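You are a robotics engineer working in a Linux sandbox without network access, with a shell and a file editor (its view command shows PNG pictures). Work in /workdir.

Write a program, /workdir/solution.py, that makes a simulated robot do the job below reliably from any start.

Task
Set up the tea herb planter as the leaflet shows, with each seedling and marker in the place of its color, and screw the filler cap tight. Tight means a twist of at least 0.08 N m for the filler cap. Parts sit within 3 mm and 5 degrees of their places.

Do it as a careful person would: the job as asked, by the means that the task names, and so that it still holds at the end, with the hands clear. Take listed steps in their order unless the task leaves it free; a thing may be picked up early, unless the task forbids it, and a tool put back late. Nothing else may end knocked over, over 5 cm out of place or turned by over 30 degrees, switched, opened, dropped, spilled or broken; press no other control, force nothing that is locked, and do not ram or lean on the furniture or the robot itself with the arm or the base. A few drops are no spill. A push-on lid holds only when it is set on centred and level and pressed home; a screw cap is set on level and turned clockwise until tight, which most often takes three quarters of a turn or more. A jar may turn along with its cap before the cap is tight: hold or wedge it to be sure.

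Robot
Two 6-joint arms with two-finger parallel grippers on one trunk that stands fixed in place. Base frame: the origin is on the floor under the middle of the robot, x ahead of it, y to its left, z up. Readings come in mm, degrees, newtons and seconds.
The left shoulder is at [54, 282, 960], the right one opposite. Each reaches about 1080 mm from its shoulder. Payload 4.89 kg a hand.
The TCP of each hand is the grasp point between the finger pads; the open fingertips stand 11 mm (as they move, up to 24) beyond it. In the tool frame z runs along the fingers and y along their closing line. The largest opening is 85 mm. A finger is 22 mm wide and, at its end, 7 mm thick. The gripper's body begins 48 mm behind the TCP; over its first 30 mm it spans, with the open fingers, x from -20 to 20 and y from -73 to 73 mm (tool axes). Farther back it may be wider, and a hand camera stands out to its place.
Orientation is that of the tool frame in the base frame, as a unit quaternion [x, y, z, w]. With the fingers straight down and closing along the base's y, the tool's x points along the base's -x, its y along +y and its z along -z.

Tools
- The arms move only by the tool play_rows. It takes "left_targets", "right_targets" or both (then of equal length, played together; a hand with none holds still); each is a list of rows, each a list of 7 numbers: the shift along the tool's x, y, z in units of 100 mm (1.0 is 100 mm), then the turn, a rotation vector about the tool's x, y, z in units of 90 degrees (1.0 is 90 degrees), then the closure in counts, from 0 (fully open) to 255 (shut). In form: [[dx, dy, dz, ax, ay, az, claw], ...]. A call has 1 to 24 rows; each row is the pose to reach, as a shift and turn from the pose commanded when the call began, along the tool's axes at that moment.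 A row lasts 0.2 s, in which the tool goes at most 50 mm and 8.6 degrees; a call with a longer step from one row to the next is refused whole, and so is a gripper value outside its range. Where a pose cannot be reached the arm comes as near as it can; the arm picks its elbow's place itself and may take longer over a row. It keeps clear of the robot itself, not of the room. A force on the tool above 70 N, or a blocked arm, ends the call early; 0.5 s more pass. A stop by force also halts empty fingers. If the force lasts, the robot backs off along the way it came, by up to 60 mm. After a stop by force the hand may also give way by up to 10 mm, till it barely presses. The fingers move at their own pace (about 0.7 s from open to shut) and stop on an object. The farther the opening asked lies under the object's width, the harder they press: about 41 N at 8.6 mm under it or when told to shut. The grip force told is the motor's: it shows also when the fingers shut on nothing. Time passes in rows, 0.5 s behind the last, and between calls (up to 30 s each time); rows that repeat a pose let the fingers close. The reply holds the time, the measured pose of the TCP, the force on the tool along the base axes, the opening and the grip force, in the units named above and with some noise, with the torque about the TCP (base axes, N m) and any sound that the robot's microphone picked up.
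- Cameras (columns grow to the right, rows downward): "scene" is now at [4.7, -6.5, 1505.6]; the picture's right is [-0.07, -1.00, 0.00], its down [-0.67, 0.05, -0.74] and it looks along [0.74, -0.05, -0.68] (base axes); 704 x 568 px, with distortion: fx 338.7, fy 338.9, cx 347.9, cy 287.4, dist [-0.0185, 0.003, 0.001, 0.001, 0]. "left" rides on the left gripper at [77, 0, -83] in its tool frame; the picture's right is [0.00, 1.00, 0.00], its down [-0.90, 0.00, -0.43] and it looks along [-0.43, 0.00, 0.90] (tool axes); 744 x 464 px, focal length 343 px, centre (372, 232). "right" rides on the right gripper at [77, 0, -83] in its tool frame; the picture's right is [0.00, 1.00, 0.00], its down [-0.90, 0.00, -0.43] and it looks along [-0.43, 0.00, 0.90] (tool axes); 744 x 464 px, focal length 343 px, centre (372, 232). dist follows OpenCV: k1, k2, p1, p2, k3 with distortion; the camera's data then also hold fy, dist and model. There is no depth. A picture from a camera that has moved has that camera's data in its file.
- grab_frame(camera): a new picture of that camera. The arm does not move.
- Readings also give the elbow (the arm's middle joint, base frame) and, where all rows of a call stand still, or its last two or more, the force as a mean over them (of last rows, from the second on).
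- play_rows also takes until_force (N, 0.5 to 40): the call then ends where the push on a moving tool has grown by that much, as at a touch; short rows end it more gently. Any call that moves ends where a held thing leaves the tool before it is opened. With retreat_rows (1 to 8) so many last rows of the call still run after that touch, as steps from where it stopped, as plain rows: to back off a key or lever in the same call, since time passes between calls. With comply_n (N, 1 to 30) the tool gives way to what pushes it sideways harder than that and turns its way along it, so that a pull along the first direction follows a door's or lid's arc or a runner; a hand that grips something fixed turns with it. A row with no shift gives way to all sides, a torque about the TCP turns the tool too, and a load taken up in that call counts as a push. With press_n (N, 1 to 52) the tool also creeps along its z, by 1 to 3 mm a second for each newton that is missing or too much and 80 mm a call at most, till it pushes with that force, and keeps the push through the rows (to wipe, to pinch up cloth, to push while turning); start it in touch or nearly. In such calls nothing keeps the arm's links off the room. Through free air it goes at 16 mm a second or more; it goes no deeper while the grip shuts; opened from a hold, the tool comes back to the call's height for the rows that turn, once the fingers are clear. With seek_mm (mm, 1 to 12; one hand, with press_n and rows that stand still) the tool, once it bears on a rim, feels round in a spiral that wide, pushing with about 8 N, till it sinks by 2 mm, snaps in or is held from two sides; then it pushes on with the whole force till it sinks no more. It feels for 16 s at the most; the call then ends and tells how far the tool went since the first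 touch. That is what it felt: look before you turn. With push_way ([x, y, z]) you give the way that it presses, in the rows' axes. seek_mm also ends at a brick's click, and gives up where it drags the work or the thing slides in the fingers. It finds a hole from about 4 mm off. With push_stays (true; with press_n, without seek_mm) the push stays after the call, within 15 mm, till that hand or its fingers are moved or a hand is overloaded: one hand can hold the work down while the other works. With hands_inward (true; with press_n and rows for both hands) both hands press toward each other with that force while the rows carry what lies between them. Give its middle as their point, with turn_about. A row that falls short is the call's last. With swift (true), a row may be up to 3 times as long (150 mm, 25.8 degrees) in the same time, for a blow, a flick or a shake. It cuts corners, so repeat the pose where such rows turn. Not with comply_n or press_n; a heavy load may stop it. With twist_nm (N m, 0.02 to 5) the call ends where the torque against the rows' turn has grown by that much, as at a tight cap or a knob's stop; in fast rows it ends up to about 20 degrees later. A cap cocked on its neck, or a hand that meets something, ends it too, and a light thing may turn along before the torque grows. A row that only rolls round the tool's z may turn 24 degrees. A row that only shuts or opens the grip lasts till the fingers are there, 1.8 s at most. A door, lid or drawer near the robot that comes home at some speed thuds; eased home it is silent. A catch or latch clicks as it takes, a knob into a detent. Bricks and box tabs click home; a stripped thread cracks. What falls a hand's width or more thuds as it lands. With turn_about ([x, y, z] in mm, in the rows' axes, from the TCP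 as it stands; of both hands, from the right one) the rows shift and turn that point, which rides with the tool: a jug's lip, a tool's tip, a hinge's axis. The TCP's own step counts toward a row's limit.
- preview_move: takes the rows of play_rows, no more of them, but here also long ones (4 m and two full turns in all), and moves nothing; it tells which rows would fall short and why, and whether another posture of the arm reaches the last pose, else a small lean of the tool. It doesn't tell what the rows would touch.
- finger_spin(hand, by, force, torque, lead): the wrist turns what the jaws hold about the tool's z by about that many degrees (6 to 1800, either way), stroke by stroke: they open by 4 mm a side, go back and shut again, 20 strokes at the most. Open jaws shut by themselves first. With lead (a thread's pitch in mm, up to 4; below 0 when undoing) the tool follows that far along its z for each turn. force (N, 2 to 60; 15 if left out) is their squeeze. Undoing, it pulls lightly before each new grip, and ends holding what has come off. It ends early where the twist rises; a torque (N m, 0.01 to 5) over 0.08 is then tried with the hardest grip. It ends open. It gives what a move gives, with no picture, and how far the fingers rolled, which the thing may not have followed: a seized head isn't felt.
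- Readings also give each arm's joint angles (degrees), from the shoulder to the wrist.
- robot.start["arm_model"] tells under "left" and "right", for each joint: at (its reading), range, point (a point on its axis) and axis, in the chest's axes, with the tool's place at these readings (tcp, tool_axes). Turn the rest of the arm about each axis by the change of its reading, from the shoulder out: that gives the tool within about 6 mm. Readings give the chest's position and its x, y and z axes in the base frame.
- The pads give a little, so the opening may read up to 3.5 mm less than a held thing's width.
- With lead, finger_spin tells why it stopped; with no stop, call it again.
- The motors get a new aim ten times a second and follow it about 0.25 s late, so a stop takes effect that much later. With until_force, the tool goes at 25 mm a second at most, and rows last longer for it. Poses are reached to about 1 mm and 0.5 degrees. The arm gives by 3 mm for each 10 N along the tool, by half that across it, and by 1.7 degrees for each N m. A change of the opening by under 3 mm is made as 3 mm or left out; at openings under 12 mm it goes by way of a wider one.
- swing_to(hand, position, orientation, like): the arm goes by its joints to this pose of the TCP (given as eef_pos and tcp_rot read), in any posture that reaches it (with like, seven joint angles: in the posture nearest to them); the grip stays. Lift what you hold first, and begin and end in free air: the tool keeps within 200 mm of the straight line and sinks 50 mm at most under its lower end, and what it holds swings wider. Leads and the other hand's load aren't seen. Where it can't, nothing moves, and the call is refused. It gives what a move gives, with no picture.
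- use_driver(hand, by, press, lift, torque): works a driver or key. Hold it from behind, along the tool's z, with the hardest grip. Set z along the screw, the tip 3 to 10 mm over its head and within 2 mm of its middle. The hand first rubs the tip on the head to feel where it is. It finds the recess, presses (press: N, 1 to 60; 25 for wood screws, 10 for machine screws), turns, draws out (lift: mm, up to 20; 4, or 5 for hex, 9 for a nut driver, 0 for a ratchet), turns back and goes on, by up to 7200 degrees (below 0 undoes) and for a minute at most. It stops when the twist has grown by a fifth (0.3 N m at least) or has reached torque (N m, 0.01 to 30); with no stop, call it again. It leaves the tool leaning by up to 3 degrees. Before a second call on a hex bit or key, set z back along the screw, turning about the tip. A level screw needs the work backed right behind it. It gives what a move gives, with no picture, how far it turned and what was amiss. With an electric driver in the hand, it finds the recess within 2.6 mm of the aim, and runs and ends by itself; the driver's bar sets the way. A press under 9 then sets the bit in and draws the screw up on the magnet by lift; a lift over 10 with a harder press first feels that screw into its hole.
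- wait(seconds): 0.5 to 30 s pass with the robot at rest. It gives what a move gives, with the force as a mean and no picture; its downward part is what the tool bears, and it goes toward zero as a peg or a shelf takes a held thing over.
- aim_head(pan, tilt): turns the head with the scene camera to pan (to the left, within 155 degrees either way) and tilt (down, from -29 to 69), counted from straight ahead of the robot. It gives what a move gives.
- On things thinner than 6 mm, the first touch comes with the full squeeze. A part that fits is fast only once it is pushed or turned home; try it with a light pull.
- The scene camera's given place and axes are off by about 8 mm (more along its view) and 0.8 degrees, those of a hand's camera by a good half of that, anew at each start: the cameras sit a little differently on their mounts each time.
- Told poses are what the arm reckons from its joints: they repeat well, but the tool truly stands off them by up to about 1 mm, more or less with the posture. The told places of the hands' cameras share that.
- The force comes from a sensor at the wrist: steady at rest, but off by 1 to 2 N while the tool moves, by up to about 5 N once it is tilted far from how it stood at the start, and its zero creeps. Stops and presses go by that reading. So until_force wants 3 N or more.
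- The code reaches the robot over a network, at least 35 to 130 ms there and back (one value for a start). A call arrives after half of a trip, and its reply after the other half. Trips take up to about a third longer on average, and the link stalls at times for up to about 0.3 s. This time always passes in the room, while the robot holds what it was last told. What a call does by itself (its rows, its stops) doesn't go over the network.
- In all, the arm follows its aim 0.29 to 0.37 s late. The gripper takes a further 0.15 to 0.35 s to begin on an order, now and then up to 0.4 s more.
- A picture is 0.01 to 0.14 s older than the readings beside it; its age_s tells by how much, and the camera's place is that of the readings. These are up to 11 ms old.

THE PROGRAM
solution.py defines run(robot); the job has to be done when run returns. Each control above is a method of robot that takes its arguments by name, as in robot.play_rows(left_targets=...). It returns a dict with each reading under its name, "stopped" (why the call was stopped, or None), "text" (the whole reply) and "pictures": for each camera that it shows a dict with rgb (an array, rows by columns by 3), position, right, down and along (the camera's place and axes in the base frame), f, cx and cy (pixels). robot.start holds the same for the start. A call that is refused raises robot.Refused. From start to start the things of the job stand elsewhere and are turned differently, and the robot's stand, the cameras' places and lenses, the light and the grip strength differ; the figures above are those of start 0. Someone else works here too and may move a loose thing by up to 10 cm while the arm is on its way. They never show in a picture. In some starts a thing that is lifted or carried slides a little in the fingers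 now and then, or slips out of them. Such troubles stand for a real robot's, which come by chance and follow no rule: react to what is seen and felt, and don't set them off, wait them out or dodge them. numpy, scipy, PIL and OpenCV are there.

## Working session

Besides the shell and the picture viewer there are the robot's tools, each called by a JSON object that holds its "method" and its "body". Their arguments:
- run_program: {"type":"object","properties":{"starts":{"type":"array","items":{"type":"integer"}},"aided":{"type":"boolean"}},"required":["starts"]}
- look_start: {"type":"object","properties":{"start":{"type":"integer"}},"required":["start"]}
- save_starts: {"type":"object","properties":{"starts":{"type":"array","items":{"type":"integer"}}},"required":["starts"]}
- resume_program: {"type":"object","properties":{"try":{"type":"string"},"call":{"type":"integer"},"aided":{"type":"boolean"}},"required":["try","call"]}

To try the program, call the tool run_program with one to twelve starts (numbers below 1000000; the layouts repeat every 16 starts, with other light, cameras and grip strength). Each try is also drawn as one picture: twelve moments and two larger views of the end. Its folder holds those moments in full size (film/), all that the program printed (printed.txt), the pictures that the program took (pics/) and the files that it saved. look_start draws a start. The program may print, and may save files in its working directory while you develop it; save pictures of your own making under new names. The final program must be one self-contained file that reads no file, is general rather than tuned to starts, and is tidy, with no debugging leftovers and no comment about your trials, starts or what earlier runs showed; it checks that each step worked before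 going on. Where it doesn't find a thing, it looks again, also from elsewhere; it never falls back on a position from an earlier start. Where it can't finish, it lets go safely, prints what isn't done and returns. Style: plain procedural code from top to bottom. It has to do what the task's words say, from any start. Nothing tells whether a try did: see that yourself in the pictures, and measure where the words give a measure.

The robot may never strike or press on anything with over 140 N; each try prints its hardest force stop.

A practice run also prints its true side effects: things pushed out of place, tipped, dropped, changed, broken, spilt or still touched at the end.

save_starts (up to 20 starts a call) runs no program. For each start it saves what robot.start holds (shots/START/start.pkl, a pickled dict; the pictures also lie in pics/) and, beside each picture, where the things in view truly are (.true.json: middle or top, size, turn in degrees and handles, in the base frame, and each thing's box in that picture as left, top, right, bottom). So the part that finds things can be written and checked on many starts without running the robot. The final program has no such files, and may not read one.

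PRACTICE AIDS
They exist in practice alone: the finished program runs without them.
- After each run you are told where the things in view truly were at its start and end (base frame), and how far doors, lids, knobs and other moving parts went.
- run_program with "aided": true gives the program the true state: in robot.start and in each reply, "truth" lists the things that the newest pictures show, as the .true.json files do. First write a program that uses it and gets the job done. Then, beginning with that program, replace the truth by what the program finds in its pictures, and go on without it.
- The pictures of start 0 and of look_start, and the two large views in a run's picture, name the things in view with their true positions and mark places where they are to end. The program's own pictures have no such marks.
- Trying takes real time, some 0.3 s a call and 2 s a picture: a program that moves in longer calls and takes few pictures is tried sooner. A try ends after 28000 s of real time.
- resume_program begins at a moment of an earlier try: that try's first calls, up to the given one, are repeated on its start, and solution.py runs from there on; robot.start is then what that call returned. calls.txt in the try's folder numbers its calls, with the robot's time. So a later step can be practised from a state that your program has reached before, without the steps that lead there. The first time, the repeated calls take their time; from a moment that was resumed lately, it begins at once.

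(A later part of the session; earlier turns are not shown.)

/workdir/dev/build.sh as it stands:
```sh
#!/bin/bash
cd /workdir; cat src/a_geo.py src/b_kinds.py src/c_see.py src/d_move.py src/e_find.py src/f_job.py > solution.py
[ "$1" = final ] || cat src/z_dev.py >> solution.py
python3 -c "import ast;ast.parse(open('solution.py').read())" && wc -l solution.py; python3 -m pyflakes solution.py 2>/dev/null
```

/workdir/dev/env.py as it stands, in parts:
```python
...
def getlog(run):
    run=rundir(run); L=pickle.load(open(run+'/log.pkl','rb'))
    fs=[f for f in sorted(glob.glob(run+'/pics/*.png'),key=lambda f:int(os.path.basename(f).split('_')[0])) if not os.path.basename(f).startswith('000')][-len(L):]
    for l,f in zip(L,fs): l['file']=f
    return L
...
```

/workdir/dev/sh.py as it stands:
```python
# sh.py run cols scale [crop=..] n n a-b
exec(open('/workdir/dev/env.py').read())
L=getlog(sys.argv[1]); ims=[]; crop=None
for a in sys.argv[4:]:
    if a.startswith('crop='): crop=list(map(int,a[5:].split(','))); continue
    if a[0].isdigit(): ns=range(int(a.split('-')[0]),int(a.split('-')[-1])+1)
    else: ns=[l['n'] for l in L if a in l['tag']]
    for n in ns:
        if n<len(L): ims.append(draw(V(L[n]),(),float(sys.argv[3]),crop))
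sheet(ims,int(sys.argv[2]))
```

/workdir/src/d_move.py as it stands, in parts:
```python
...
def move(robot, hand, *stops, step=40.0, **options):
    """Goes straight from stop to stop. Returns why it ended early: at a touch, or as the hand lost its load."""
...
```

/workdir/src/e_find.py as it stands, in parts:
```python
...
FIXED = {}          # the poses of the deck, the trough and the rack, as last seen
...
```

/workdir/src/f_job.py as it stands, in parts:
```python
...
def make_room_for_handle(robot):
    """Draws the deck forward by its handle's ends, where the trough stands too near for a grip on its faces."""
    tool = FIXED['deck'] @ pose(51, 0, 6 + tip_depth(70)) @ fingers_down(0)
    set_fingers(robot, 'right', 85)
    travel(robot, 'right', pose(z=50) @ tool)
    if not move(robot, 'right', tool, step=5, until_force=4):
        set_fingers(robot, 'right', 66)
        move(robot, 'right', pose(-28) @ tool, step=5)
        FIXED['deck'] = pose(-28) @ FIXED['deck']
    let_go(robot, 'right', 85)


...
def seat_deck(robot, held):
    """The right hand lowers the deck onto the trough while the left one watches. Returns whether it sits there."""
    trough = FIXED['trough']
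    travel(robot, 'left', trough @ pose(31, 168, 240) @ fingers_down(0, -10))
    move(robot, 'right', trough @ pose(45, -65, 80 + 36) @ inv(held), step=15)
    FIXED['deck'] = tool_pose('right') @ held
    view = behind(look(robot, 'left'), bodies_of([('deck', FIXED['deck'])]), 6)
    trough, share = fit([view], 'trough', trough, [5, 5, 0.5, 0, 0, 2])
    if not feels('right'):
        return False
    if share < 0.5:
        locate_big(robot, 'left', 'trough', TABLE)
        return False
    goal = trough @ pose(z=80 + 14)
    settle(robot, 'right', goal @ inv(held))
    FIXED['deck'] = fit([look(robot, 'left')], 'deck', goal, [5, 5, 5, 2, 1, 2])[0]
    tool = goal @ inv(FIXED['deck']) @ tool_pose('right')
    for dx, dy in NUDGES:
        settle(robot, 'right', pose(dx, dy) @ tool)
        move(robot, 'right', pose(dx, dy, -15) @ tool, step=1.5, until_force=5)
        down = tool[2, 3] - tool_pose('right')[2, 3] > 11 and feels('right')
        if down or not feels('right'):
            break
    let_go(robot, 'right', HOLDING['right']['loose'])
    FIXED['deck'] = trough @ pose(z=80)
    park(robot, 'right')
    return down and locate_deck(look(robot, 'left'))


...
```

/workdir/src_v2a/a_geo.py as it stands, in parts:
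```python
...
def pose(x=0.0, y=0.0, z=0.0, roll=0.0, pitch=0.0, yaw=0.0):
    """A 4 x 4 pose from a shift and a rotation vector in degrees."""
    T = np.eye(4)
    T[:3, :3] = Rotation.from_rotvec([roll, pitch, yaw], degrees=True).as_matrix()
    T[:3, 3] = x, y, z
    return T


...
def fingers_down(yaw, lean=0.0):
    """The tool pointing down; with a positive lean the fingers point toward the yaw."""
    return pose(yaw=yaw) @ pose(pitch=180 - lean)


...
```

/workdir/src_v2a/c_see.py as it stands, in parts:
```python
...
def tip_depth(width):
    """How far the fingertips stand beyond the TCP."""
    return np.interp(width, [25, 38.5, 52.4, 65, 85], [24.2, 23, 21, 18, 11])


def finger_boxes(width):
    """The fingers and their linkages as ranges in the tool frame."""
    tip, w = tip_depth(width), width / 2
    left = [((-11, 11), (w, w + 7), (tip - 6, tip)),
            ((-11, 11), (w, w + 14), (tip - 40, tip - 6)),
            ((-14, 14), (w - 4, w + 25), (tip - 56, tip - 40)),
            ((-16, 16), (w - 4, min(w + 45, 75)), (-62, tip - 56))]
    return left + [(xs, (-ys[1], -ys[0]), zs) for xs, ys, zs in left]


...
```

{"method": "run_program", "body": {"starts": [2,3,8,15], "aided": true}}

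```text
start 2: the program ran to its end; ended at 225 s after 120 calls; force stops 0; side effects: none; picture: runs/027_start2/film.png
truly, at the start (base frame, mm): planter trough middle [952.0, -75.0, 776.0], turned -92.0 degrees; planter deck middle [772.0, -53.0, 758.0], turned -96.0 degrees; filler strainer middle [819.0, 335.0, 760.0], turned -101.0 degrees; net pot middle [719.0, 181.0, 766.0], turned -96.0 degrees; net pot middle [722.0, 313.0, 766.0], turned -99.0 degrees; net pot middle [803.0, 180.0, 766.0], turned -91.0 degrees; net pot middle [810.0, 273.0, 766.0], turned -90.0 degrees; mint seedling middle [858.0, -330.0, 784.0], turned -91.0 degrees; chamomile seedling middle [746.0, -328.0, 784.0], turned -91.0 degrees; lavender seedling middle [914.0, -331.0, 784.0], turned -91.0 degrees; hibiscus seedling middle [802.0, -329.0, 784.0], turned -91.0 degrees; seedling dome middle [904.0, 160.0, 763.0], turned -83.0 degrees; seedling dome middle [881.0, 236.0, 763.0], turned -98.0 degrees; seedling dome middle [1031.0, 157.0, 763.0], turned -80.0 degrees; seedling dome middle [955.0, 296.0, 763.0], turned -92.0 degrees; mint marker middle [801.0, -392.0, 767.0], turned -91.0 degrees
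truly, at the end (base frame, mm): planter trough middle [774.0, -52.0, 776.0], turned -96.0 degrees; planter deck middle [903.0, -132.0, 770.0], turned -95.0 degrees; filler strainer middle [819.0, 335.0, 760.0], turned -101.0 degrees; net pot middle [719.0, 181.0, 766.0], turned -96.0 degrees; net pot middle [722.0, 313.0, 766.0], turned -99.0 degrees; net pot middle [803.0, 180.0, 766.0], turned -91.0 degrees; net pot middle [810.0, 273.0, 766.0], turned -90.0 degrees; mint seedling middle [858.0, -330.0, 784.0], turned -91.0 degrees; chamomile seedling middle [746.0, -328.0, 784.0], turned -91.0 degrees; lavender seedling middle [914.0, -331.0, 784.0], turned -91.0 degrees; hibiscus seedling middle [802.0, -329.0, 784.0], turned -91.0 degrees; seedling dome middle [904.0, 160.0, 763.0], turned -83.0 degrees; seedling dome middle [881.0, 236.0, 763.0], turned -98.0 degrees; seedling dome middle [1031.0, 157.0, 763.0], turned -80.0 degrees; seedling dome middle [955.0, 296.0, 763.0], turned -92.0 degrees; mint marker middle [801.0, -392.0, 767.0], turned -91.0 degrees
placed 0 cpu 11 100s DROP draw_trough [ 817.3 -123.8  885.9] [952.4 -74.9]; 126s deck at [ 745.7 -116.3  756.3   -0.1   -0.    -1.1]; 196s DROP seat_deck [ 857.4 -128.2  886.1] [773.7 -53.2]; 216s deck at [ 902.8 -131.9  767.4   -4.     0.    -5.1]; 222s TROUBLE the right hand did not get where it was sent: out of reach

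start 3: the program ran to its end; ended at 268 s after 135 calls; force stops 0; side effects: none; picture: runs/027_start3/film.png
truly, at the start (base frame, mm): planter trough middle [952.0, -38.0, 776.0], turned -90.0 degrees; planter deck middle [778.0, -63.0, 758.0], turned -94.0 degrees; filler strainer middle [867.0, 387.0, 760.0], turned -97.0 degrees; net pot middle [733.0, 184.0, 766.0], turned -98.0 degrees; net pot middle [724.0, 284.0, 766.0], turned -93.0 degrees; net pot middle [822.0, 193.0, 766.0], turned -89.0 degrees; net pot middle [796.0, 277.0, 766.0], turned -92.0 degrees; mint seedling middle [858.0, -349.0, 784.0], turned -72.0 degrees; chamomile seedling middle [751.0, -383.0, 784.0], turned -72.0 degrees; lavender seedling middle [911.0, -332.0, 784.0], turned -72.0 degrees; hibiscus seedling middle [804.0, -366.0, 784.0], turned -72.0 degrees; seedling dome middle [897.0, 199.0, 763.0], turned -101.0 degrees; seedling dome middle [894.0, 295.0, 763.0], turned -83.0 degrees; seedling dome middle [1074.0, 179.0, 763.0], turned -108.0 degrees; seedling dome middle [1011.0, 261.0, 763.0], turned -86.0 degrees; mint marker middle [824.0, -426.0, 767.0], turned -72.0 degrees
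truly, at the end (base frame, mm): planter trough middle [778.0, -63.0, 776.0], turned -93.0 degrees; planter deck middle [894.0, -149.0, 798.0], turned -106.0 degrees; filler strainer middle [867.0, 387.0, 760.0], turned -97.0 degrees; net pot middle [733.0, 184.0, 766.0], turned -98.0 degrees; net pot middle [724.0, 284.0, 766.0], turned -93.0 degrees; net pot middle [822.0, 193.0, 766.0], turned -89.0 degrees; net pot middle [796.0, 277.0, 766.0], turned -92.0 degrees; mint seedling middle [858.0, -349.0, 784.0], turned -72.0 degrees; chamomile seedling middle [751.0, -383.0, 784.0], turned -72.0 degrees; lavender seedling middle [916.0, -334.0, 785.0], turned -73.0 degrees; hibiscus seedling middle [804.0, -366.0, 784.0], turned -72.0 degrees; seedling dome middle [897.0, 199.0, 763.0], turned -101.0 degrees; seedling dome middle [894.0, 295.0, 763.0], turned -83.0 degrees; seedling dome middle [1074.0, 179.0, 763.0], turned -108.0 degrees; seedling dome middle [1011.0, 261.0, 763.0], turned -86.0 degrees; mint marker middle [824.0, -426.0, 767.0], turned -72.0 degrees
placed 0 cpu 13 104s DROP draw_trough [ 827.2 -131.   884.8] [952.9 -37.7]; 131s deck at [ 730.2 -120.1  789.9    1.   -38.5    2.7]; 165s deck at [ 705.  -120.5  756.1    0.    -0.     2.2]; 239s DROP seat_deck [ 864.4 -133.   885.5] [778.8 -61.5]; 259s deck at [ 893.  -149.2  797.5   -0.1   31.3  -16.5]; 266s TROUBLE the right hand did not get where it was sent: out of reach

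start 8: the program ran to its end; ended at 265 s after 147 calls; force stops 0; side effects: none; picture: runs/027_start8/film.png
truly, at the start (base frame, mm): planter trough middle [960.0, -59.0, 776.0], turned -82.0 degrees; planter deck middle [766.0, -69.0, 758.0], turned -85.0 degrees; filler strainer middle [719.0, 355.0, 760.0], turned -74.0 degrees; net pot middle [733.0, 171.0, 766.0], turned -103.0 degrees; net pot middle [726.0, 273.0, 766.0], turned -78.0 degrees; net pot middle [810.0, 188.0, 766.0], turned -90.0 degrees; net pot middle [803.0, 281.0, 766.0], turned -92.0 degrees; mint seedling middle [847.0, -331.0, 784.0], turned -96.0 degrees; chamomile seedling middle [736.0, -319.0, 784.0], turned -96.0 degrees; lavender seedling middle [903.0, -337.0, 784.0], turned -96.0 degrees; hibiscus seedling middle [791.0, -325.0, 784.0], turned -96.0 degrees; seedling dome middle [882.0, 192.0, 763.0], turned -98.0 degrees; seedling dome middle [886.0, 275.0, 763.0], turned -88.0 degrees; seedling dome middle [1064.0, 198.0, 763.0], turned -101.0 degrees; seedling dome middle [957.0, 285.0, 763.0], turned -94.0 degrees; mint marker middle [784.0, -388.0, 767.0], turned -96.0 degrees
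truly, at the end (base frame, mm): planter trough middle [767.0, -67.0, 776.0], turned -85.0 degrees; planter deck middle [767.0, -66.0, 822.0], turned -84.0 degrees; filler strainer middle [719.0, 355.0, 760.0], turned -74.0 degrees; net pot middle [733.0, 171.0, 766.0], turned -103.0 degrees; net pot middle [726.0, 273.0, 766.0], turned -78.0 degrees; net pot middle [810.0, 188.0, 766.0], turned -90.0 degrees; net pot middle [803.0, 281.0, 766.0], turned -92.0 degrees; mint seedling middle [847.0, -331.0, 784.0], turned -96.0 degrees; chamomile seedling middle [736.0, -319.0, 784.0], turned -96.0 degrees; lavender seedling middle [903.0, -337.0, 784.0], turned -96.0 degrees; hibiscus seedling middle [791.0, -325.0, 784.0], turned -96.0 degrees; seedling dome middle [882.0, 192.0, 763.0], turned -98.0 degrees; seedling dome middle [886.0, 275.0, 763.0], turned -88.0 degrees; seedling dome middle [1064.0, 198.0, 763.0], turned -101.0 degrees; seedling dome middle [957.0, 285.0, 763.0], turned -94.0 degrees; mint marker middle [784.0, -388.0, 767.0], turned -96.0 degrees
placed 0 cpu 12 116s DROP seat_deck [ 861.2 -124.5  885.8] [767.9 -67.7]; 137s deck at [ 817.5 -130.2  825.5    1.4    6.1    6.8]; 184s DROP settle [846.2 -90.9 874.6] [767.9 -67.7]; 219s deck at [ 799.7 -100.2  823.5    0.1    5.8   11.5]; 261s done [767.2 -65.6 820.1  -0.    0.    5.5]

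start 15: the program ran to its end; ended at 202 s after 108 calls; force stops 0; side effects: none; picture: runs/027_start15/film.png
truly, at the start (base frame, mm): planter trough middle [926.0, -47.0, 776.0], turned -89.0 degrees; planter deck middle [769.0, -57.0, 758.0], turned -89.0 degrees; filler strainer middle [814.0, 389.0, 760.0], turned -75.0 degrees; net pot middle [705.0, 183.0, 766.0], turned -94.0 degrees; net pot middle [716.0, 324.0, 766.0], turned -104.0 degrees; net pot middle [793.0, 178.0, 766.0], turned -84.0 degrees; net pot middle [799.0, 262.0, 766.0], turned -97.0 degrees; mint seedling middle [865.0, -329.0, 784.0], turned -102.0 degrees; chamomile seedling middle [756.0, -305.0, 784.0], turned -102.0 degrees; lavender seedling middle [920.0, -341.0, 784.0], turned -102.0 degrees; hibiscus seedling middle [811.0, -317.0, 784.0], turned -102.0 degrees; seedling dome middle [905.0, 201.0, 763.0], turned -92.0 degrees; seedling dome middle [888.0, 285.0, 763.0], turned -112.0 degrees; seedling dome middle [1019.0, 181.0, 763.0], turned -74.0 degrees; seedling dome middle [1054.0, 281.0, 763.0], turned -113.0 degrees; mint marker middle [797.0, -379.0, 767.0], turned -102.0 degrees
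truly, at the end (base frame, mm): planter trough middle [927.0, -46.0, 776.0], turned -89.0 degrees; planter deck middle [769.0, -57.0, 758.0], turned -89.0 degrees; filler strainer middle [814.0, 389.0, 760.0], turned -75.0 degrees; net pot middle [705.0, 183.0, 766.0], turned -94.0 degrees; net pot middle [716.0, 324.0, 766.0], turned -104.0 degrees; net pot middle [793.0, 178.0, 766.0], turned -84.0 degrees; net pot middle [799.0, 262.0, 766.0], turned -97.0 degrees; mint seedling middle [865.0, -329.0, 784.0], turned -102.0 degrees; chamomile seedling middle [756.0, -305.0, 784.0], turned -102.0 degrees; lavender seedling middle [920.0, -341.0, 784.0], turned -102.0 degrees; hibiscus seedling middle [811.0, -317.0, 784.0], turned -102.0 degrees; seedling dome middle [905.0, 201.0, 763.0], turned -92.0 degrees; seedling dome middle [888.0, 285.0, 763.0], turned -112.0 degrees; seedling dome middle [1019.0, 181.0, 763.0], turned -74.0 degrees; seedling dome middle [1054.0, 281.0, 763.0], turned -113.0 degrees; mint marker middle [797.0, -379.0, 767.0], turned -102.0 degrees
placed 0 cpu 13 79s not taken deck; 96s deck at [768.2 -56.8 755.9  -0.    0.    0.8]; 112s not taken deck; 130s deck at [768.2 -56.7 756.   -0.    0.    0.8]; 145s not taken deck; 163s deck at [768.2 -56.8 756.   -0.    0.1   0.8]; 178s not taken deck; 196s deck at [768.1 -56.9 756.   -0.    0.1   0.8]; 196s TROUBLE the deck could not be taken
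```

```bash
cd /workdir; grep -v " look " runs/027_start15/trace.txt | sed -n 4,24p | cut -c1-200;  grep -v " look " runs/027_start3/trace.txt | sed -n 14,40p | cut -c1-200
```

```text
  58.5 survey strs814,390 capc953,386 potp716,325 potp799,263 potp705,183 potp793,178 domd1056,281 domd906,201 domd889,285 domd1021,182
  61.9 plan_move right deck at [769 -56 756   0 100] w12 [90.7 -0.1] -> [769 -56 756   0 100] [90.7 -0.1]
  64.3 set_fingers right 26 -> 26.0 gf 0.0
  70.0 refit take deck share 0.98 moved [-0.6 -0.3  0. ]
  76.6 play right ['until_force'] z 791.1 of 785.2 F [-0.1, 0.2, 0.5] stopped in row 13 (right hand): the force on the tool change
  76.6 set_fingers right 26 -> 26.0 gf 0.1
  78.6 NOTE not taken deck
  96.3 NOTE deck at [768.2 -56.8 755.9  -0.    0.    0.8]
  96.3 plan_move right deck at [768 -57 756   0  27] w12 [90.8 -0. ] -> [768 -57 756   0  27] [90.8 -0. ]
 100.2 set_fingers right 26 -> 26.0 gf 0.0
 103.3 refit take deck share 0.99 moved [ 0.3 -0.   0. ]
 109.8 play right ['until_force'] z 791.8 of 785.0 F [-0.6, 0.3, 0.4] stopped in row 13 (right hand): the force on the tool change
 109.8 set_fingers right 26 -> 25.5 gf 0.1
 111.8 NOTE not taken deck
 129.5 NOTE deck at [768.2 -56.7 756.   -0.    0.    0.8]
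 129.5 plan_move right deck at [768 -57 756   0  72] w12 [90.8 -0. ] -> [768 -57 756   0  72] [90.8 -0. ]
 133.2 set_fingers right 26 -> 25.5 gf 0.0
 136.2 refit take deck share 0.97 moved [-0.  -0.2  0. ]
 142.8 play right ['until_force'] z 791.2 of 785.1 F [-1.2, 0.4, 0.8] stopped in row 13 (right hand): the force on the tool change
 142.8 set_fingers right 26 -> 25.5 gf 0.0
 144.9 NOTE not taken deck
  96.1 play left ['until_force'] z 820.7 of 820.2 F [0.0, 0.0, 0.6] 
  97.8 set_fingers left 0 -> 4.1 gf 21.5
  97.8 take trough [-149.9   62.9   80.9 -127.2 -127.4    0.4]
 102.8 set_fingers right 24 -> 23.5 gf 0.1
 104.4 set_fingers right 0 -> 0.0 gf 19.2
 104.4 NOTE DROP draw_trough [ 827.2 -131.   884.8] [952.9 -37.7]
 106.2 set_fingers left 24 -> 24.1 gf 0.0
 131.0 NOTE deck at [ 730.2 -120.1  789.9    1.   -38.5    2.7]
 131.0 plan_move right deck at [ 730 -120  790   38 -177] none
 131.0 set_fingers right 85 -> 85.3 gf 0.0
 141.2 play right ['until_force'] z 838.8 of 839.1 F [0.6, -0.7, 0.2] 
 142.9 set_fingers right 66 -> 70.0 gf 19.1
 146.6 set_fingers right 85 -> 85.3 gf 0.1
 148.8 plan_move right deck at [ 702 -120  790   38 -177] none
 164.6 NOTE deck at [ 705.  -120.5  756.1    0.    -0.     2.2]
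 164.6 plan_move right deck at [ 705 -120  756    0 -168] none
 164.6 set_fingers right 85 -> 85.3 gf 0.1
 175.4 play right ['until_force'] z 778.8 of 778.4 F [-0.2, 0.0, 0.3] 
 177.2 set_fingers right 66 -> 70.0 gf 18.6
 180.9 set_fingers right 85 -> 85.3 gf 0.0
 183.0 plan_move right deck at [ 677 -120  756    0 -168] w12 [92.2  0. ] -> [ 677 -120  756    0 -168] [92.2  0. ]
 186.7 set_fingers right 26 -> 25.8 gf 0.1
 191.8 refit take deck share 0.95 moved [-0.8  0.   0. ]
 198.9 play right ['until_force'] z 785.9 of 785.3 F [-0.1, -0.1, 0.3] 
 200.4 set_fingers right 0 -> 11.9 gf 23.3
 200.4 take deck [  -0.1   53.5   29.7  127.1 -127.1   -0.2]
 205.3 plan_move left trough at [ 858  -50  740    0 -137] w4 [-92.8  -0.2] -> [ 858  -50  740    0 -137] [-92.8  -0.2]
```

```bash
cd /workdir; python3 - <<'EOF'
p='src/f_job.py'; s=open(p).read()
s=s.replace("trough @ pose(45, -65, 80 + 36) @ inv(held)","trough @ pose(10, -70, 80 + 36) @ inv(held)")
s=s.replace("""        move(robot, 'right', pose(-28) @ tool, step=5)
        FIXED['deck'] = pose(-28) @ FIXED['deck']""","""        move(robot, 'right', pose(-18) @ tool, step=5)
        FIXED['deck'] = pose(-18) @ FIXED['deck']""")
s=s.replace("""    tool = FIXED['deck'] @ pose(51, 0, 6 + tip_depth(70)) @ fingers_down(0)
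""","""    tool = FIXED['deck'] @ pose(51, 0, 6 + tip_depth(70)) @ fingers_down(0)
""")
open(p,'w').write(s)
p='src/c_see.py'; s=open(p).read()
s=s.replace("((-14, 14), (w - 4, w + 25), (tip - 56, tip - 40)),","((-14, 14), (w - 4, w + 32), (tip - 56, tip - 40)),")
open(p,'w').write(s)
EOF
dev/build.sh
```

```text
1323 solution.py
```

{"method": "run_program", "body": {"starts": [15,2,7,10,12,14,0,11], "aided": true}}

```text
start 15: the program ran to its end; ended at 1047 s after 574 calls; force stops 0; side effects: none; picture: runs/028_start15/film.png
truly, at the start (base frame, mm): planter trough middle [926.0, -47.0, 776.0], turned -89.0 degrees; planter deck middle [769.0, -57.0, 758.0], turned -89.0 degrees; filler strainer middle [814.0, 389.0, 760.0], turned -75.0 degrees; net pot middle [705.0, 183.0, 766.0], turned -94.0 degrees; net pot middle [716.0, 324.0, 766.0], turned -104.0 degrees; net pot middle [793.0, 178.0, 766.0], turned -84.0 degrees; net pot middle [799.0, 262.0, 766.0], turned -97.0 degrees; mint seedling middle [865.0, -329.0, 784.0], turned -102.0 degrees; chamomile seedling middle [756.0, -305.0, 784.0], turned -102.0 degrees; lavender seedling middle [920.0, -341.0, 784.0], turned -102.0 degrees; hibiscus seedling middle [811.0, -317.0, 784.0], turned -102.0 degrees; seedling dome middle [905.0, 201.0, 763.0], turned -92.0 degrees; seedling dome middle [888.0, 285.0, 763.0], turned -112.0 degrees; seedling dome middle [1019.0, 181.0, 763.0], turned -74.0 degrees; seedling dome middle [1054.0, 281.0, 763.0], turned -113.0 degrees; mint marker middle [797.0, -379.0, 767.0], turned -102.0 degrees
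truly, at the end (base frame, mm): planter trough middle [770.0, -56.0, 776.0], turned -90.0 degrees; planter deck middle [771.0, -56.0, 822.0], turned -89.0 degrees; net pot middle [779.0, -57.0, 807.0], turned -109.0 degrees; net pot middle [777.0, 82.0, 807.0], turned -148.0 degrees; net pot middle [780.0, -126.0, 807.0], turned -68.0 degrees; net pot middle [778.0, 12.0, 807.0], turned -141.0 degrees; mint seedling middle [778.0, 81.0, 823.0], turned -104.0 degrees; chamomile seedling middle [779.0, 12.0, 823.0], turned -104.0 degrees; lavender seedling middle [779.0, -57.0, 823.0], turned -104.0 degrees; hibiscus seedling middle [780.0, -125.0, 823.0], turned -104.0 degrees; seedling dome middle [780.0, -126.0, 847.0], turned -107.0 degrees; seedling dome middle [778.0, 12.0, 847.0], turned -156.0 degrees; seedling dome middle [779.0, -57.0, 847.0], turned -89.0 degrees; seedling dome middle [777.0, 81.0, 847.0], turned 143.0 degrees; mint marker middle [725.0, 81.0, 820.0], turned -89.0 degrees; chamomile marker middle [726.0, 12.0, 820.0], turned -90.0 degrees
placed 19 cpu 30

start 2: the program ran to its end; ended at 1040 s after 573 calls; force stops 0; side effects: none; picture: runs/028_start2/film.png
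truly, at the start (base frame, mm): planter trough middle [952.0, -75.0, 776.0], turned -92.0 degrees; planter deck middle [772.0, -53.0, 758.0], turned -96.0 degrees; filler strainer middle [819.0, 335.0, 760.0], turned -101.0 degrees; net pot middle [719.0, 181.0, 766.0], turned -96.0 degrees; net pot middle [722.0, 313.0, 766.0], turned -99.0 degrees; net pot middle [803.0, 180.0, 766.0], turned -91.0 degrees; net pot middle [810.0, 273.0, 766.0], turned -90.0 degrees; mint seedling middle [858.0, -330.0, 784.0], turned -91.0 degrees; chamomile seedling middle [746.0, -328.0, 784.0], turned -91.0 degrees; lavender seedling middle [914.0, -331.0, 784.0], turned -91.0 degrees; hibiscus seedling middle [802.0, -329.0, 784.0], turned -91.0 degrees; seedling dome middle [904.0, 160.0, 763.0], turned -83.0 degrees; seedling dome middle [881.0, 236.0, 763.0], turned -98.0 degrees; seedling dome middle [1031.0, 157.0, 763.0], turned -80.0 degrees; seedling dome middle [955.0, 296.0, 763.0], turned -92.0 degrees; mint marker middle [801.0, -392.0, 767.0], turned -91.0 degrees
truly, at the end (base frame, mm): planter trough middle [775.0, -52.0, 776.0], turned -96.0 degrees; planter deck middle [775.0, -53.0, 822.0], turned -95.0 degrees; net pot middle [783.0, -56.0, 807.0], turned -55.0 degrees; net pot middle [796.0, 83.0, 807.0], turned -59.0 degrees; net pot middle [776.0, -123.0, 807.0], turned -86.0 degrees; net pot middle [789.0, 14.0, 807.0], turned -51.0 degrees; mint seedling middle [796.0, 83.0, 823.0], turned -96.0 degrees; chamomile seedling middle [791.0, 14.0, 823.0], turned -95.0 degrees; lavender seedling middle [784.0, -56.0, 823.0], turned -95.0 degrees; hibiscus seedling middle [777.0, -122.0, 823.0], turned -81.0 degrees; seedling dome middle [776.0,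 -122.0, 847.0], turned 179.0 degrees; seedling dome middle [783.0, -55.0, 847.0], turned -149.0 degrees; seedling dome middle [790.0, 14.0, 847.0], turned -175.0 degrees; seedling dome middle [795.0, 83.0, 847.0], turned -148.0 degrees; mint marker middle [745.0, 87.0, 820.0], turned -96.0 degrees; chamomile marker middle [739.0, 19.0, 820.0], turned -96.0 degrees
placed 19 cpu 31

start 7: the program ran to its end; ended at 1026 s after 574 calls; force stops 0; side effects: none; picture: runs/028_start7/film.png
truly, at the start (base frame, mm): planter trough middle [959.0, -74.0, 776.0], turned -86.0 degrees; planter deck middle [766.0, -63.0, 758.0], turned -90.0 degrees; filler strainer middle [937.0, 408.0, 760.0], turned -90.0 degrees; net pot middle [699.0, 199.0, 766.0], turned -88.0 degrees; net pot middle [733.0, 276.0, 766.0], turned -97.0 degrees; net pot middle [780.0, 175.0, 766.0], turned -104.0 degrees; net pot middle [810.0, 273.0, 766.0], turned -90.0 degrees; mint seedling middle [845.0, -314.0, 784.0], turned -92.0 degrees; chamomile seedling middle [733.0, -309.0, 784.0], turned -92.0 degrees; lavender seedling middle [900.0, -316.0, 784.0], turned -92.0 degrees; hibiscus seedling middle [789.0, -311.0, 784.0], turned -92.0 degrees; seedling dome middle [897.0, 157.0, 763.0], turned -76.0 degrees; seedling dome middle [888.0, 242.0, 763.0], turned -87.0 degrees; seedling dome middle [1071.0, 189.0, 763.0], turned -94.0 degrees; seedling dome middle [888.0, 325.0, 763.0], turned -111.0 degrees; mint marker middle [786.0, -374.0, 767.0], turned -92.0 degrees
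truly, at the end (base frame, mm): planter trough middle [767.0, -62.0, 776.0], turned -89.0 degrees; planter deck middle [768.0, -62.0, 822.0], turned -89.0 degrees; net pot middle [776.0, -63.0, 807.0], turned -117.0 degrees; net pot middle [774.0, 75.0, 807.0], turned -142.0 degrees; net pot middle [777.0, -132.0, 807.0], turned -86.0 degrees; net pot middle [775.0, 6.0, 807.0], turned -134.0 degrees; mint seedling middle [775.0, 74.0, 823.0], turned -89.0 degrees; chamomile seedling middle [775.0, 5.0, 823.0], turned -89.0 degrees; lavender seedling middle [777.0, -64.0, 823.0], turned -89.0 degrees; hibiscus seedling middle [777.0, -132.0, 823.0], turned -89.0 degrees; seedling dome middle [777.0, -132.0, 847.0], turned -105.0 degrees; seedling dome middle [777.0, -64.0, 847.0], turned -131.0 degrees; seedling dome middle [774.0, 74.0, 847.0], turned 177.0 degrees; seedling dome middle [774.0, 6.0, 847.0], turned -153.0 degrees; mint marker middle [722.0, 74.0, 820.0], turned -89.0 degrees; chamomile marker middle [723.0, 5.0, 820.0], turned -89.0 degrees
placed 19 cpu 31 334s fell left [773.6, -128.9, 875.8]

start 10: the program ran to its end; ended at 1704 s after 813 calls; force stops 0; side effects: none; picture: runs/028_start10/film.png
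truly, at the start (base frame, mm): planter trough middle [955.0, -48.0, 776.0], turned -92.0 degrees; planter deck middle [776.0, -52.0, 758.0], turned -93.0 degrees; filler strainer middle [755.0, 370.0, 760.0], turned -110.0 degrees; net pot middle [717.0, 186.0, 766.0], turned -103.0 degrees; net pot middle [714.0, 298.0, 766.0], turned -84.0 degrees; net pot middle [805.0, 198.0, 766.0], turned -91.0 degrees; net pot middle [810.0, 273.0, 766.0], turned -90.0 degrees; mint seedling middle [831.0, -296.0, 784.0], turned -86.0 degrees; chamomile seedling middle [719.0, -303.0, 784.0], turned -86.0 degrees; lavender seedling middle [887.0, -292.0, 784.0], turned -86.0 degrees; hibiscus seedling middle [775.0, -300.0, 784.0], turned -86.0 degrees; seedling dome middle [882.0, 197.0, 763.0], turned -86.0 degrees; seedling dome middle [885.0, 291.0, 763.0], turned -100.0 degrees; seedling dome middle [951.0, 182.0, 763.0], turned -86.0 degrees; seedling dome middle [1034.0, 243.0, 763.0], turned -110.0 degrees; mint marker middle [779.0, -363.0, 767.0], turned -86.0 degrees
truly, at the end (base frame, mm): planter trough middle [778.0, -51.0, 776.0], turned -92.0 degrees; planter deck middle [779.0, -51.0, 822.0], turned -92.0 degrees; net pot middle [784.0, -120.0, 807.0], turned -120.0 degrees; net pot middle [793.0, 87.0, 807.0], turned -39.0 degrees; net pot middle [786.0, -52.0, 807.0], turned -63.0 degrees; net pot middle [789.0, 17.0, 807.0], turned -54.0 degrees; mint seedling middle [794.0, 86.0, 823.0], turned -90.0 degrees; chamomile seedling middle [790.0, 18.0, 823.0], turned -92.0 degrees; lavender seedling middle [786.0, -53.0, 823.0], turned -92.0 degrees; hibiscus seedling middle [784.0, -120.0, 823.0], turned -92.0 degrees; seedling dome middle [784.0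, -120.0, 847.0], turned -133.0 degrees; seedling dome middle [789.0, 18.0, 847.0], turned -58.0 degrees; seedling dome middle [786.0, -52.0, 847.0], turned -104.0 degrees; seedling dome middle [793.0, 87.0, 847.0], turned 163.0 degrees; mint marker middle [740.0, 88.0, 820.0], turned -93.0 degrees; chamomile marker middle [738.0, 19.0, 820.0], turned -92.0 degrees
placed 19 cpu 83 734s not taken dome; 767s found dome [1019  142  740    2 -134]; 1097s not taken gauge; 1393s found gauge [ 845 -400  733   21 -108]; 1401s not taken gauge; 1658s found gauge [ 840 -413  740    1    5]

start 12: the program ran to its end; ended at 1100 s after 577 calls; force stops 0; side effects: none; picture: runs/028_start12/film.png
truly, at the start (base frame, mm): planter trough middle [934.0, -64.0, 776.0], turned -95.0 degrees; planter deck middle [761.0, -47.0, 758.0], turned -89.0 degrees; filler strainer middle [785.0, 372.0, 760.0], turned -104.0 degrees; net pot middle [722.0, 177.0, 766.0], turned -92.0 degrees; net pot middle [704.0, 317.0, 766.0], turned -101.0 degrees; net pot middle [803.0, 198.0, 766.0], turned -100.0 degrees; net pot middle [810.0, 273.0, 766.0], turned -90.0 degrees; mint seedling middle [890.0, -325.0, 784.0], turned -71.0 degrees; chamomile seedling middle [784.0, -361.0, 784.0], turned -71.0 degrees; lavender seedling middle [943.0, -307.0, 784.0], turned -71.0 degrees; hibiscus seedling middle [837.0, -343.0, 784.0], turned -71.0 degrees; seedling dome middle [887.0, 198.0, 763.0], turned -87.0 degrees; seedling dome middle [886.0, 287.0, 763.0], turned -86.0 degrees; seedling dome middle [1063.0, 182.0, 763.0], turned -64.0 degrees; seedling dome middle [1010.0, 292.0, 763.0], turned -92.0 degrees; mint marker middle [857.0, -403.0, 767.0], turned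 -71.0 degrees
truly, at the end (base frame, mm): planter trough middle [768.0, -46.0, 776.0], turned -89.0 degrees; planter deck middle [768.0, -47.0, 822.0], turned -89.0 degrees; net pot middle [778.0, -116.0, 807.0], turned -62.0 degrees; net pot middle [775.0, 90.0, 807.0], turned -144.0 degrees; net pot middle [776.0, -47.0, 807.0], turned -99.0 degrees; net pot middle [775.0, 21.0, 807.0], turned -134.0 degrees; mint seedling middle [776.0, 91.0, 823.0], turned -74.0 degrees; chamomile seedling middle [775.0, 20.0, 823.0], turned -74.0 degrees; lavender seedling middle [777.0, -48.0, 823.0], turned -74.0 degrees; hibiscus seedling middle [778.0, -116.0, 823.0], turned -74.0 degrees; seedling dome middle [778.0, -116.0, 847.0], turned -116.0 degrees; seedling dome middle [776.0, -48.0, 847.0], turned -131.0 degrees; seedling dome middle [775.0, 21.0, 847.0], turned -152.0 degrees; seedling dome middle [774.0, 90.0, 847.0], turned -136.0 degrees; mint marker middle [722.0, 90.0, 820.0], turned -89.0 degrees; chamomile marker middle [723.0, 20.0, 820.0], turned -89.0 degrees
placed 19 cpu 30

start 14: the program ran to its end; ended at 1077 s after 585 calls; force stops 0; side effects: none; picture: runs/028_start14/film.png
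truly, at the start (base frame, mm): planter trough middle [952.0, -68.0, 776.0], turned -91.0 degrees; planter deck middle [760.0, -42.0, 758.0], turned -92.0 degrees; filler strainer middle [769.0, 366.0, 760.0], turned -103.0 degrees; net pot middle [727.0, 189.0, 766.0], turned -108.0 degrees; net pot middle [730.0, 282.0, 766.0], turned -77.0 degrees; net pot middle [814.0, 185.0, 766.0], turned -92.0 degrees; net pot middle [821.0, 276.0, 766.0], turned -87.0 degrees; mint seedling middle [864.0, -334.0, 784.0], turned -73.0 degrees; chamomile seedling middle [757.0, -367.0, 784.0], turned -73.0 degrees; lavender seedling middle [917.0, -318.0, 784.0], turned -73.0 degrees; hibiscus seedling middle [810.0, -351.0, 784.0], turned -73.0 degrees; seedling dome middle [888.0, 172.0, 763.0], turned -94.0 degrees; seedling dome middle [896.0, 249.0, 763.0], turned -94.0 degrees; seedling dome middle [975.0, 160.0, 763.0], turned -96.0 degrees; seedling dome middle [1036.0, 305.0, 763.0], turned -77.0 degrees; mint marker middle [829.0, -411.0, 767.0], turned -73.0 degrees
truly, at the end (base frame, mm): planter trough middle [768.0, -40.0, 776.0], turned -90.0 degrees; planter deck middle [768.0, -40.0, 822.0], turned -90.0 degrees; net pot middle [777.0, -40.0, 807.0], turned -94.0 degrees; net pot middle [777.0, 97.0, 807.0], turned -33.0 degrees; net pot middle [776.0, -110.0, 807.0], turned 23.0 degrees; net pot middle [777.0, 27.0, 807.0], turned -43.0 degrees; mint seedling middle [778.0, 97.0, 823.0], turned -76.0 degrees; chamomile seedling middle [778.0, 28.0, 823.0], turned -76.0 degrees; lavender seedling middle [777.0, -41.0, 823.0], turned -75.0 degrees; hibiscus seedling middle [777.0, -111.0, 823.0], turned -75.0 degrees; seedling dome middle [776.0,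 -111.0, 847.0], turned 176.0 degrees; seedling dome middle [777.0, 27.0, 847.0], turned -49.0 degrees; seedling dome middle [777.0, -40.0, 847.0], turned -141.0 degrees; seedling dome middle [777.0, 97.0, 847.0], turned -169.0 degrees; mint marker middle [725.0, 97.0, 820.0], turned -90.0 degrees; chamomile marker middle [725.0, 28.0, 820.0], turned -90.0 degrees
placed 19 cpu 32 314s not taken pot; 331s found pot [ 790  201  738    3 -174]

start 0: the program ran to its end; ended at 1170 s after 565 calls; force stops 0; side effects: herb dome1 on the floor; picture: runs/028_start0/film.png
truly, at the start (base frame, mm): planter trough middle [953.0, -47.0, 776.0], turned -91.0 degrees; planter deck middle [746.0, -75.0, 758.0], turned -89.0 degrees; filler strainer middle [765.0, 356.0, 760.0], turned -127.0 degrees; net pot middle [720.0, 181.0, 766.0], turned -98.0 degrees; net pot middle [706.0, 289.0, 766.0], turned -87.0 degrees; net pot middle [800.0, 172.0, 766.0], turned -100.0 degrees; net pot middle [790.0, 263.0, 766.0], turned -92.0 degrees; mint seedling middle [840.0, -329.0, 784.0], turned -95.0 degrees; chamomile seedling middle [728.0, -319.0, 784.0], turned -95.0 degrees; lavender seedling middle [895.0, -333.0, 784.0], turned -95.0 degrees; hibiscus seedling middle [784.0, -324.0, 784.0], turned -95.0 degrees; seedling dome middle [891.0, 197.0, 763.0], turned -98.0 degrees; seedling dome middle [891.0, 294.0, 763.0], turned -85.0 degrees; seedling dome middle [1013.0, 182.0, 763.0], turned -112.0 degrees; seedling dome middle [1034.0, 302.0, 763.0], turned -89.0 degrees; mint marker middle [779.0, -387.0, 767.0], turned -95.0 degrees
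truly, at the end (base frame, mm): planter trough middle [765.0, -73.0, 776.0], turned -90.0 degrees; planter deck middle [765.0, -74.0, 822.0], turned -90.0 degrees; net pot middle [773.0, -75.0, 807.0], turned -129.0 degrees; net pot middle [772.0, 64.0, 807.0], turned -41.0 degrees; net pot middle [772.0, -143.0, 807.0], turned -115.0 degrees; net pot middle [773.0, -6.0, 807.0], turned -138.0 degrees; mint seedling middle [774.0, 64.0, 823.0], turned -90.0 degrees; chamomile seedling middle [774.0, -6.0, 823.0], turned -90.0 degrees; lavender seedling middle [774.0, -74.0, 823.0], turned -90.0 degrees; hibiscus seedling middle [773.0, -143.0, 823.0], turned -87.0 degrees; seedling dome middle [665.0, -263.0, 27.0], turned -154.0 degrees; seedling dome middle [891.0, 294.0, 763.0], turned -85.0 degrees; seedling dome middle [1013.0, 182.0, 763.0], turned -112.0 degrees; seedling dome middle [1034.0, 302.0, 763.0], turned -89.0 degrees; mint marker middle [779.0, -387.0, 767.0], turned -95.0 degrees; chamomile marker middle [890.0, -396.0, 767.0], turned -95.0 degrees
Not done: the dome is nowhere to be seen. Not in place: dome, green marker, yellow marker, purple marker, red marker, gauge.
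placed 10 cpu 53 681s does not sit dome

start 11: the program ran to its end; ended at 1103 s after 594 calls; force stops 0; side effects: none; picture: runs/028_start11/film.png
truly, at the start (base frame, mm): planter trough middle [952.0, -57.0, 776.0], turned -98.0 degrees; planter deck middle [775.0, -56.0, 758.0], turned -90.0 degrees; filler strainer middle [814.0, 372.0, 760.0], turned -80.0 degrees; net pot middle [723.0, 182.0, 766.0], turned -106.0 degrees; net pot middle [709.0, 277.0, 766.0], turned -124.0 degrees; net pot middle [810.0, 177.0, 766.0], turned -92.0 degrees; net pot middle [811.0, 273.0, 766.0], turned -94.0 degrees; mint seedling middle [873.0, -347.0, 784.0], turned -63.0 degrees; chamomile seedling middle [774.0, -398.0, 784.0], turned -63.0 degrees; lavender seedling middle [923.0, -321.0, 784.0], turned -63.0 degrees; hibiscus seedling middle [824.0, -373.0, 784.0], turned -63.0 degrees; seedling dome middle [903.0, 181.0, 763.0], turned -98.0 degrees; seedling dome middle [892.0, 306.0, 763.0], turned -64.0 degrees; seedling dome middle [1061.0, 185.0, 763.0], turned -102.0 degrees; seedling dome middle [1006.0, 282.0, 763.0], turned -54.0 degrees; mint marker middle [852.0, -429.0, 767.0], turned -63.0 degrees
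truly, at the end (base frame, mm): planter trough middle [777.0, -54.0, 776.0], turned -90.0 degrees; planter deck middle [778.0, -55.0, 822.0], turned -90.0 degrees; net pot middle [787.0, -55.0, 807.0], turned -111.0 degrees; net pot middle [787.0, 82.0, 807.0], turned -79.0 degrees; net pot middle [785.0, -125.0, 807.0], turned -78.0 degrees; net pot middle [786.0, 13.0, 807.0], turned -50.0 degrees; mint seedling middle [787.0, 82.0, 823.0], turned -61.0 degrees; chamomile seedling middle [786.0, 13.0, 823.0], turned -60.0 degrees; lavender seedling middle [787.0, -55.0, 823.0], turned -61.0 degrees; hibiscus seedling middle [786.0, -125.0, 823.0], turned -61.0 degrees; seedling dome middle [785.0, -125.0, 847.0], turned -129.0 degrees; seedling dome middle [786.0, 13.0, 847.0], turned -19.0 degrees; seedling dome middle [786.0, -56.0, 847.0], turned -133.0 degrees; seedling dome middle [786.0, 83.0, 847.0], turned -100.0 degrees; mint marker middle [735.0, 82.0, 820.0], turned -90.0 degrees; chamomile marker middle [735.0, 14.0, 820.0], turned -90.0 degrees
placed 19 cpu 32 363s not taken pot; 396s found pot [ 777  190  741    1 -161]
```

```bash
cd /workdir; awk '$1>630 && $1<700' runs/028_start0/trace.txt | cut -c1-190; echo; awk '$1>1060' runs/028_start10/trace.txt | grep -v "look.*hunt" | cut -c1-210 | head -60
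```

```text
 634.5 play right ['until_force'] z 861.3 of 861.2 F [0.2, -0.1, 0.1] 
 635.9 set_fingers right 40 -> 40.5 gf 0.0
 638.0 look 74 right place:red seedling w 40.5 gf 0.0
 638.0 refit sits red seedling share 0.76 moved [0.1 0.9 0. ]
 642.9 look 75 left survey w 85.1 gf 0.1
 644.6 look 76 left survey w 85.1 gf 0.1
 644.6 survey domd1015,183 domd1035,303 domd892,295 domd892,197
 644.6 plan_move left dome at [892 197 740   0   0] w48.5 [ 0. 10.] -> [ 773 -144  823    0 -123] [-29.9  10. ]
 646.6 set_fingers left 66 -> 66.4 gf 0.1
 650.0 look 77 left take:dome w 66.4 gf 0.1
 650.0 refit take dome share 0.86 moved [-0.4  0.   0. ]
 656.6 play left ['until_force'] z 783.1 of 783.1 F [0.0, 0.0, 0.1] 
 658.1 set_fingers left 44.5 -> 48.0 gf 12.9
 658.1 take dome [   5.5   -0.    43.     0.2 -170.    -0.2]
 665.5 look 78 left bring:dome w 48.0 gf 13.3
 665.5 fit deck share 1.00 moved [ 0.5  0.9 -0.1  0.  -0.  -0.1]
 665.5 locate_deck True [765.3 -73.3 819.9   0.   -0.   -0. ]
 674.9 play left ['until_force'] z 878.9 of 879.3 F [0.3, -0.1, -0.4] 
 677.2 play left ['until_force'] z 866.2 of 865.7 F [0.4, -0.6, 0.0] 
 678.7 set_fingers left 57 -> 57.6 gf 0.0
 680.7 look 79 left place:dome w 57.6 gf 0.0
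 680.7 refit sits dome share 0.12 moved [1.1 3.5 0. ]
 680.7 NOTE does not sit dome
 682.9 look 80 left hunt:dome w 85.1 gf 0.1
 687.1 look 81 left hunt:dome w 85.1 gf 0.1
 695.1 look 82 left hunt:dome w 85.1 gf 0.0
 695.1 colour_spots ([850.4  78.6 752.3] [839.1  41.3 787.1] [734.8  80.4 841.2])
 699.4 look 83 left hunt:dome w 85.1 gf 0.0

1061.4 set_fingers right 0 -> 4.8 gf 29.7
1061.4 take red marker [  -0.6   -0.2   57.2 -127.2 -127.4   -0.9]
1067.9 look 120 right bring:red marker w 4.8 gf 29.2
1067.9 fit deck share 0.98 moved [-0.5 -0.4  0.5 -0.  -0.   0. ]
1067.9 locate_deck True [778.5 -51.  820.5  -0.   -0.   -2.3]
1078.1 play right ['until_force'] z 881.1 of 881.4 F [0.3, -0.4, 1.5] 
1081.7 play right ['until_force'] z 856.2 of 855.7 F [0.5, 0.1, 1.2] 
1083.1 set_fingers right 14 -> 13.9 gf 0.0
1085.3 look 121 right place:red marker w 13.9 gf 0.0
1085.3 refit sits red marker share 0.90 moved [-0.2  0.5  0. ]
1089.6 look 122 right survey w 85.2 gf 0.1
1091.4 look 123 right survey w 85.2 gf 0.1
1091.4 survey gaug839,-412
1091.4 plan_move right gauge at [ 839 -412  745    0    0] w14 [3.8 0. ] -> [ 736 -187  759    0  125] [-2.3  0. ]
1094.1 set_fingers right 32 -> 31.9 gf 0.0
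1096.9 look 124 right take:gauge w 31.9 gf 0.0
1096.9 refit take gauge share 0.49 moved [ 0.3 -0.3  0. ]
1096.9 NOTE not taken gauge
1113.0 colour_spots ([ 660.  -443.7  773.7] [ 648.1 -285.1  754. ] [ 646.2 -487.9  749.6])
1130.1 colour_spots ([ 843.1 -412.1  783.8] [ 644.4 -396.   752.5] [ 644.2 -563.8  751.8])
1130.1 any_pose gauge point [ 680.  -423.7  793.7] -> [ 655 -359  813   86  -87] 0.23
1149.6 colour_spots ([ 870.9 -464.2  751.6] [ 842.4 -414.5  783.7] [ 779.1 -260.9  753.3])
1149.6 any_pose gauge point [ 668.1 -265.1  774. ] -> [ 748 -266  747   86 -177] 0.14
1168.7 colour_spots ([ 841.4 -412.7  783.8] [ 643.3 -423.3  753.1] [ 645.5 -629.2  763.2])
1168.7 any_pose gauge point [ 666.2 -467.9  769.6] -> [ 643 -450  717    3  -22] 0.18
1188.1 colour_spots ([ 649.9 -460.4  763.1] [ 678.4 -430.6  788.7] [ 648.2 -284.9  753.9])
1205.3 colour_spots ([ 842.4 -412.3  784.4] [ 645.  -388.4  752.3] [ 646.4 -629.3  755.3])
1205.3 any_pose gauge point [ 698.4 -410.6  808.7] -> [ 631 -404  770   86    0] 0.05
1224.8 colour_spots ([ 650.7 -403.1  770. ] [ 650.5 -254.9  760.2] [ 649.7 -454.1  750. ])
1242.0 colour_spots ([ 841.9 -412.5  783.5] [ 762.1 -630.6  768.6] [ 653.8 -630.6  762.5])
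1242.0 any_pose gauge point [ 670.7 -383.1  790. ] -> [ 645 -363  751   10  -46] 0.21
1261.2 colour_spots ([ 878.3 -483.7  748.7] [ 856.3 -442.5  762.3] [ 837.6 -406.8  789.8])
1261.2 any_pose gauge point [ 670.5 -234.9  780.2] -> [ 628 -203  747   86  -92] 0.11
1280.4 colour_spots ([ 841.7 -412.6  784.4] [ 646.4 -395.7  756.9] [ 860.1 -622.5  769.1])
1280.4 any_pose gauge point [ 669.7 -434.1  770. ] -> [ 642 -404  731   10  -57] 0.22
1300.7 colour_spots ([650.3 -95.7 764.5] [650.7   6.  769.5] [651.5 -41.5 753.5])
1318.0 colour_spots ([ 687.  -275.1  748.3] [707.6 -82.3 748.9] [714.5  49.1 744.5])
1318.0 any_pose gauge point [670.3 -75.7 784.5] -> [ 722  -53  729   83 -106] 0.14
1337.4 colour_spots ([ 884.9 -133.5  749. ] [708.2 -85.3 746.8] [ 671.2 -188.6  817.5])
1337.4 any_pose gauge point [670.7  26.  789.5] -> [628 -25 747  86  90] 0.12
1356.7 colour_spots ([708.9 -60.9 747.3] [ 734.1 -264.3  746.8] [ 683.8 -231.9  782.9])
1356.7 any_pose gauge point [671.5 -21.5 773.5] -> [714 -80 734  89  90] 0.20
1375.8 colour_spots ([ 840.  -415.   784.3] [ 725.  -265.6  818.8] [ 755.  -201.1  875.9])
1393.0 colour_spots ([ 656.6 -457.2  769.1] [ 648.8 -288.4  753.8] [ 841.1 -412.8  783.7])
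1393.0 any_pose gauge point [ 841.1 -412.8  783.7] -> [ 845 -400  733   21 -108] 0.55
1393.0 NOTE found gauge [ 845 -400  733   21 -108]
1393.0 plan_move right gauge at [ 845 -400  733   21 -108] w14 [71.6 21.2] -> [ 736 -187  759    0  125] [-2.3  0. ]
1397.2 set_fingers right 32 -> 31.9 gf 0.0
1400.8 look 173 right take:gauge w 31.9 gf 0.1
1400.8 refit take gauge share 0.36 moved [-0.7 -2.   0. ]
1400.8 NOTE not taken gauge
1418.5 colour_spots ([ 653.4 -463.9  763.8] [ 651.9 -294.5  757.5] [ 681.1 -437.9  792. ])
1435.6 colour_spots ([ 841.7 -412.8  784.9] [ 644.1 -409.1  752.8] [ 647.1 -628.9  763. ])
1435.6 any_pose gauge point [ 673.4 -443.9  783.8] -> [ 666 -458  863  165  179] 0.19
1454.9 colour_spots ([ 873.5 -467.1  750.8] [ 844.1 -415.   783.7] [ 703.6 -204.2  747.9])
1454.9 any_pose gauge point [ 671.9 -274.5  777.5] -> [ 683 -279  706    8 -137] 0.11
1474.1 colour_spots ([ 843.5 -411.6  782.7] [ 647.1 -406.7  751.9] [ 764.8 -631.2  770.6])
1474.1 any_pose gauge point [ 701.1 -417.9  812. ] -> [ 660 -456  799   66   82] 0.11
1493.5 colour_spots ([ 653.5 -464.1  763.7] [ 651.9 -295.1  757.6] [ 685.2 -446.6  793.4])
1510.6 colour_spots ([ 650.7 -403.2  770.1] [ 649.7 -249.4  753.9] [ 653.1 -301.6  766.6])
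```

```bash
cd /workdir; python3 dev/sh.py 028_start0 2 0.9 77-80; python3 - <<'EOF'
exec(open('/workdir/dev/env.py').read())
L=getlog('028_start0')
for n in (76,77,78,79,80,81):
    print(n,[(t['name'][:12],np.round(t['centre']).astype(int).tolist(),t.get('tilt')) for t in L[n]['truth'] if 'dome' in t['name'] or 'hibiscus seed' in t['name']])
EOF
```

```text
76 [('hibiscus see', [773, -143, 823], 0), ('seedling dom', [891, 197, 763], 0), ('seedling dom', [891, 294, 763], 0), ('seedling dom', [1013, 182, 763], 0), ('seedling dom', [1034, 302, 763], 0)]
77 [('hibiscus see', [773, -143, 823], 0), ('seedling dom', [891, 197, 763], 0), ('seedling dom', [891, 294, 763], 0), ('seedling dom', [1013, 182, 763], 0), ('seedling dom', [1034, 302, 763], 0)]
78 [('hibiscus see', [773, -143, 823], 0), ('seedling dom', [772, -144, 902], 0), ('seedling dom', [891, 294, 763], 0), ('seedling dom', [1013, 182, 763], 0), ('seedling dom', [1034, 302, 763], 0)]
79 [('hibiscus see', [773, -143, 823], 0), ('seedling dom', [665, -263, 27], 180), ('seedling dom', [891, 294, 763], 0), ('seedling dom', [1013, 182, 763], 0), ('seedling dom', [1034, 302, 763], 0)]
80 [('hibiscus see', [773, -143, 823], 0), ('seedling dom', [665, -263, 27], 180), ('seedling dom', [891, 294, 763], 0), ('seedling dom', [1013, 182, 763], 0), ('seedling dom', [1034, 302, 763], 0)]
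81 [('hibiscus see', [773, -143, 823], 0), ('seedling dom', [665, -263, 27], 180), ('seedling dom', [891, 294, 763], 0), ('seedling dom', [1013, 182, 763], 0), ('seedling dom', [1034, 302, 763], 0)]
```

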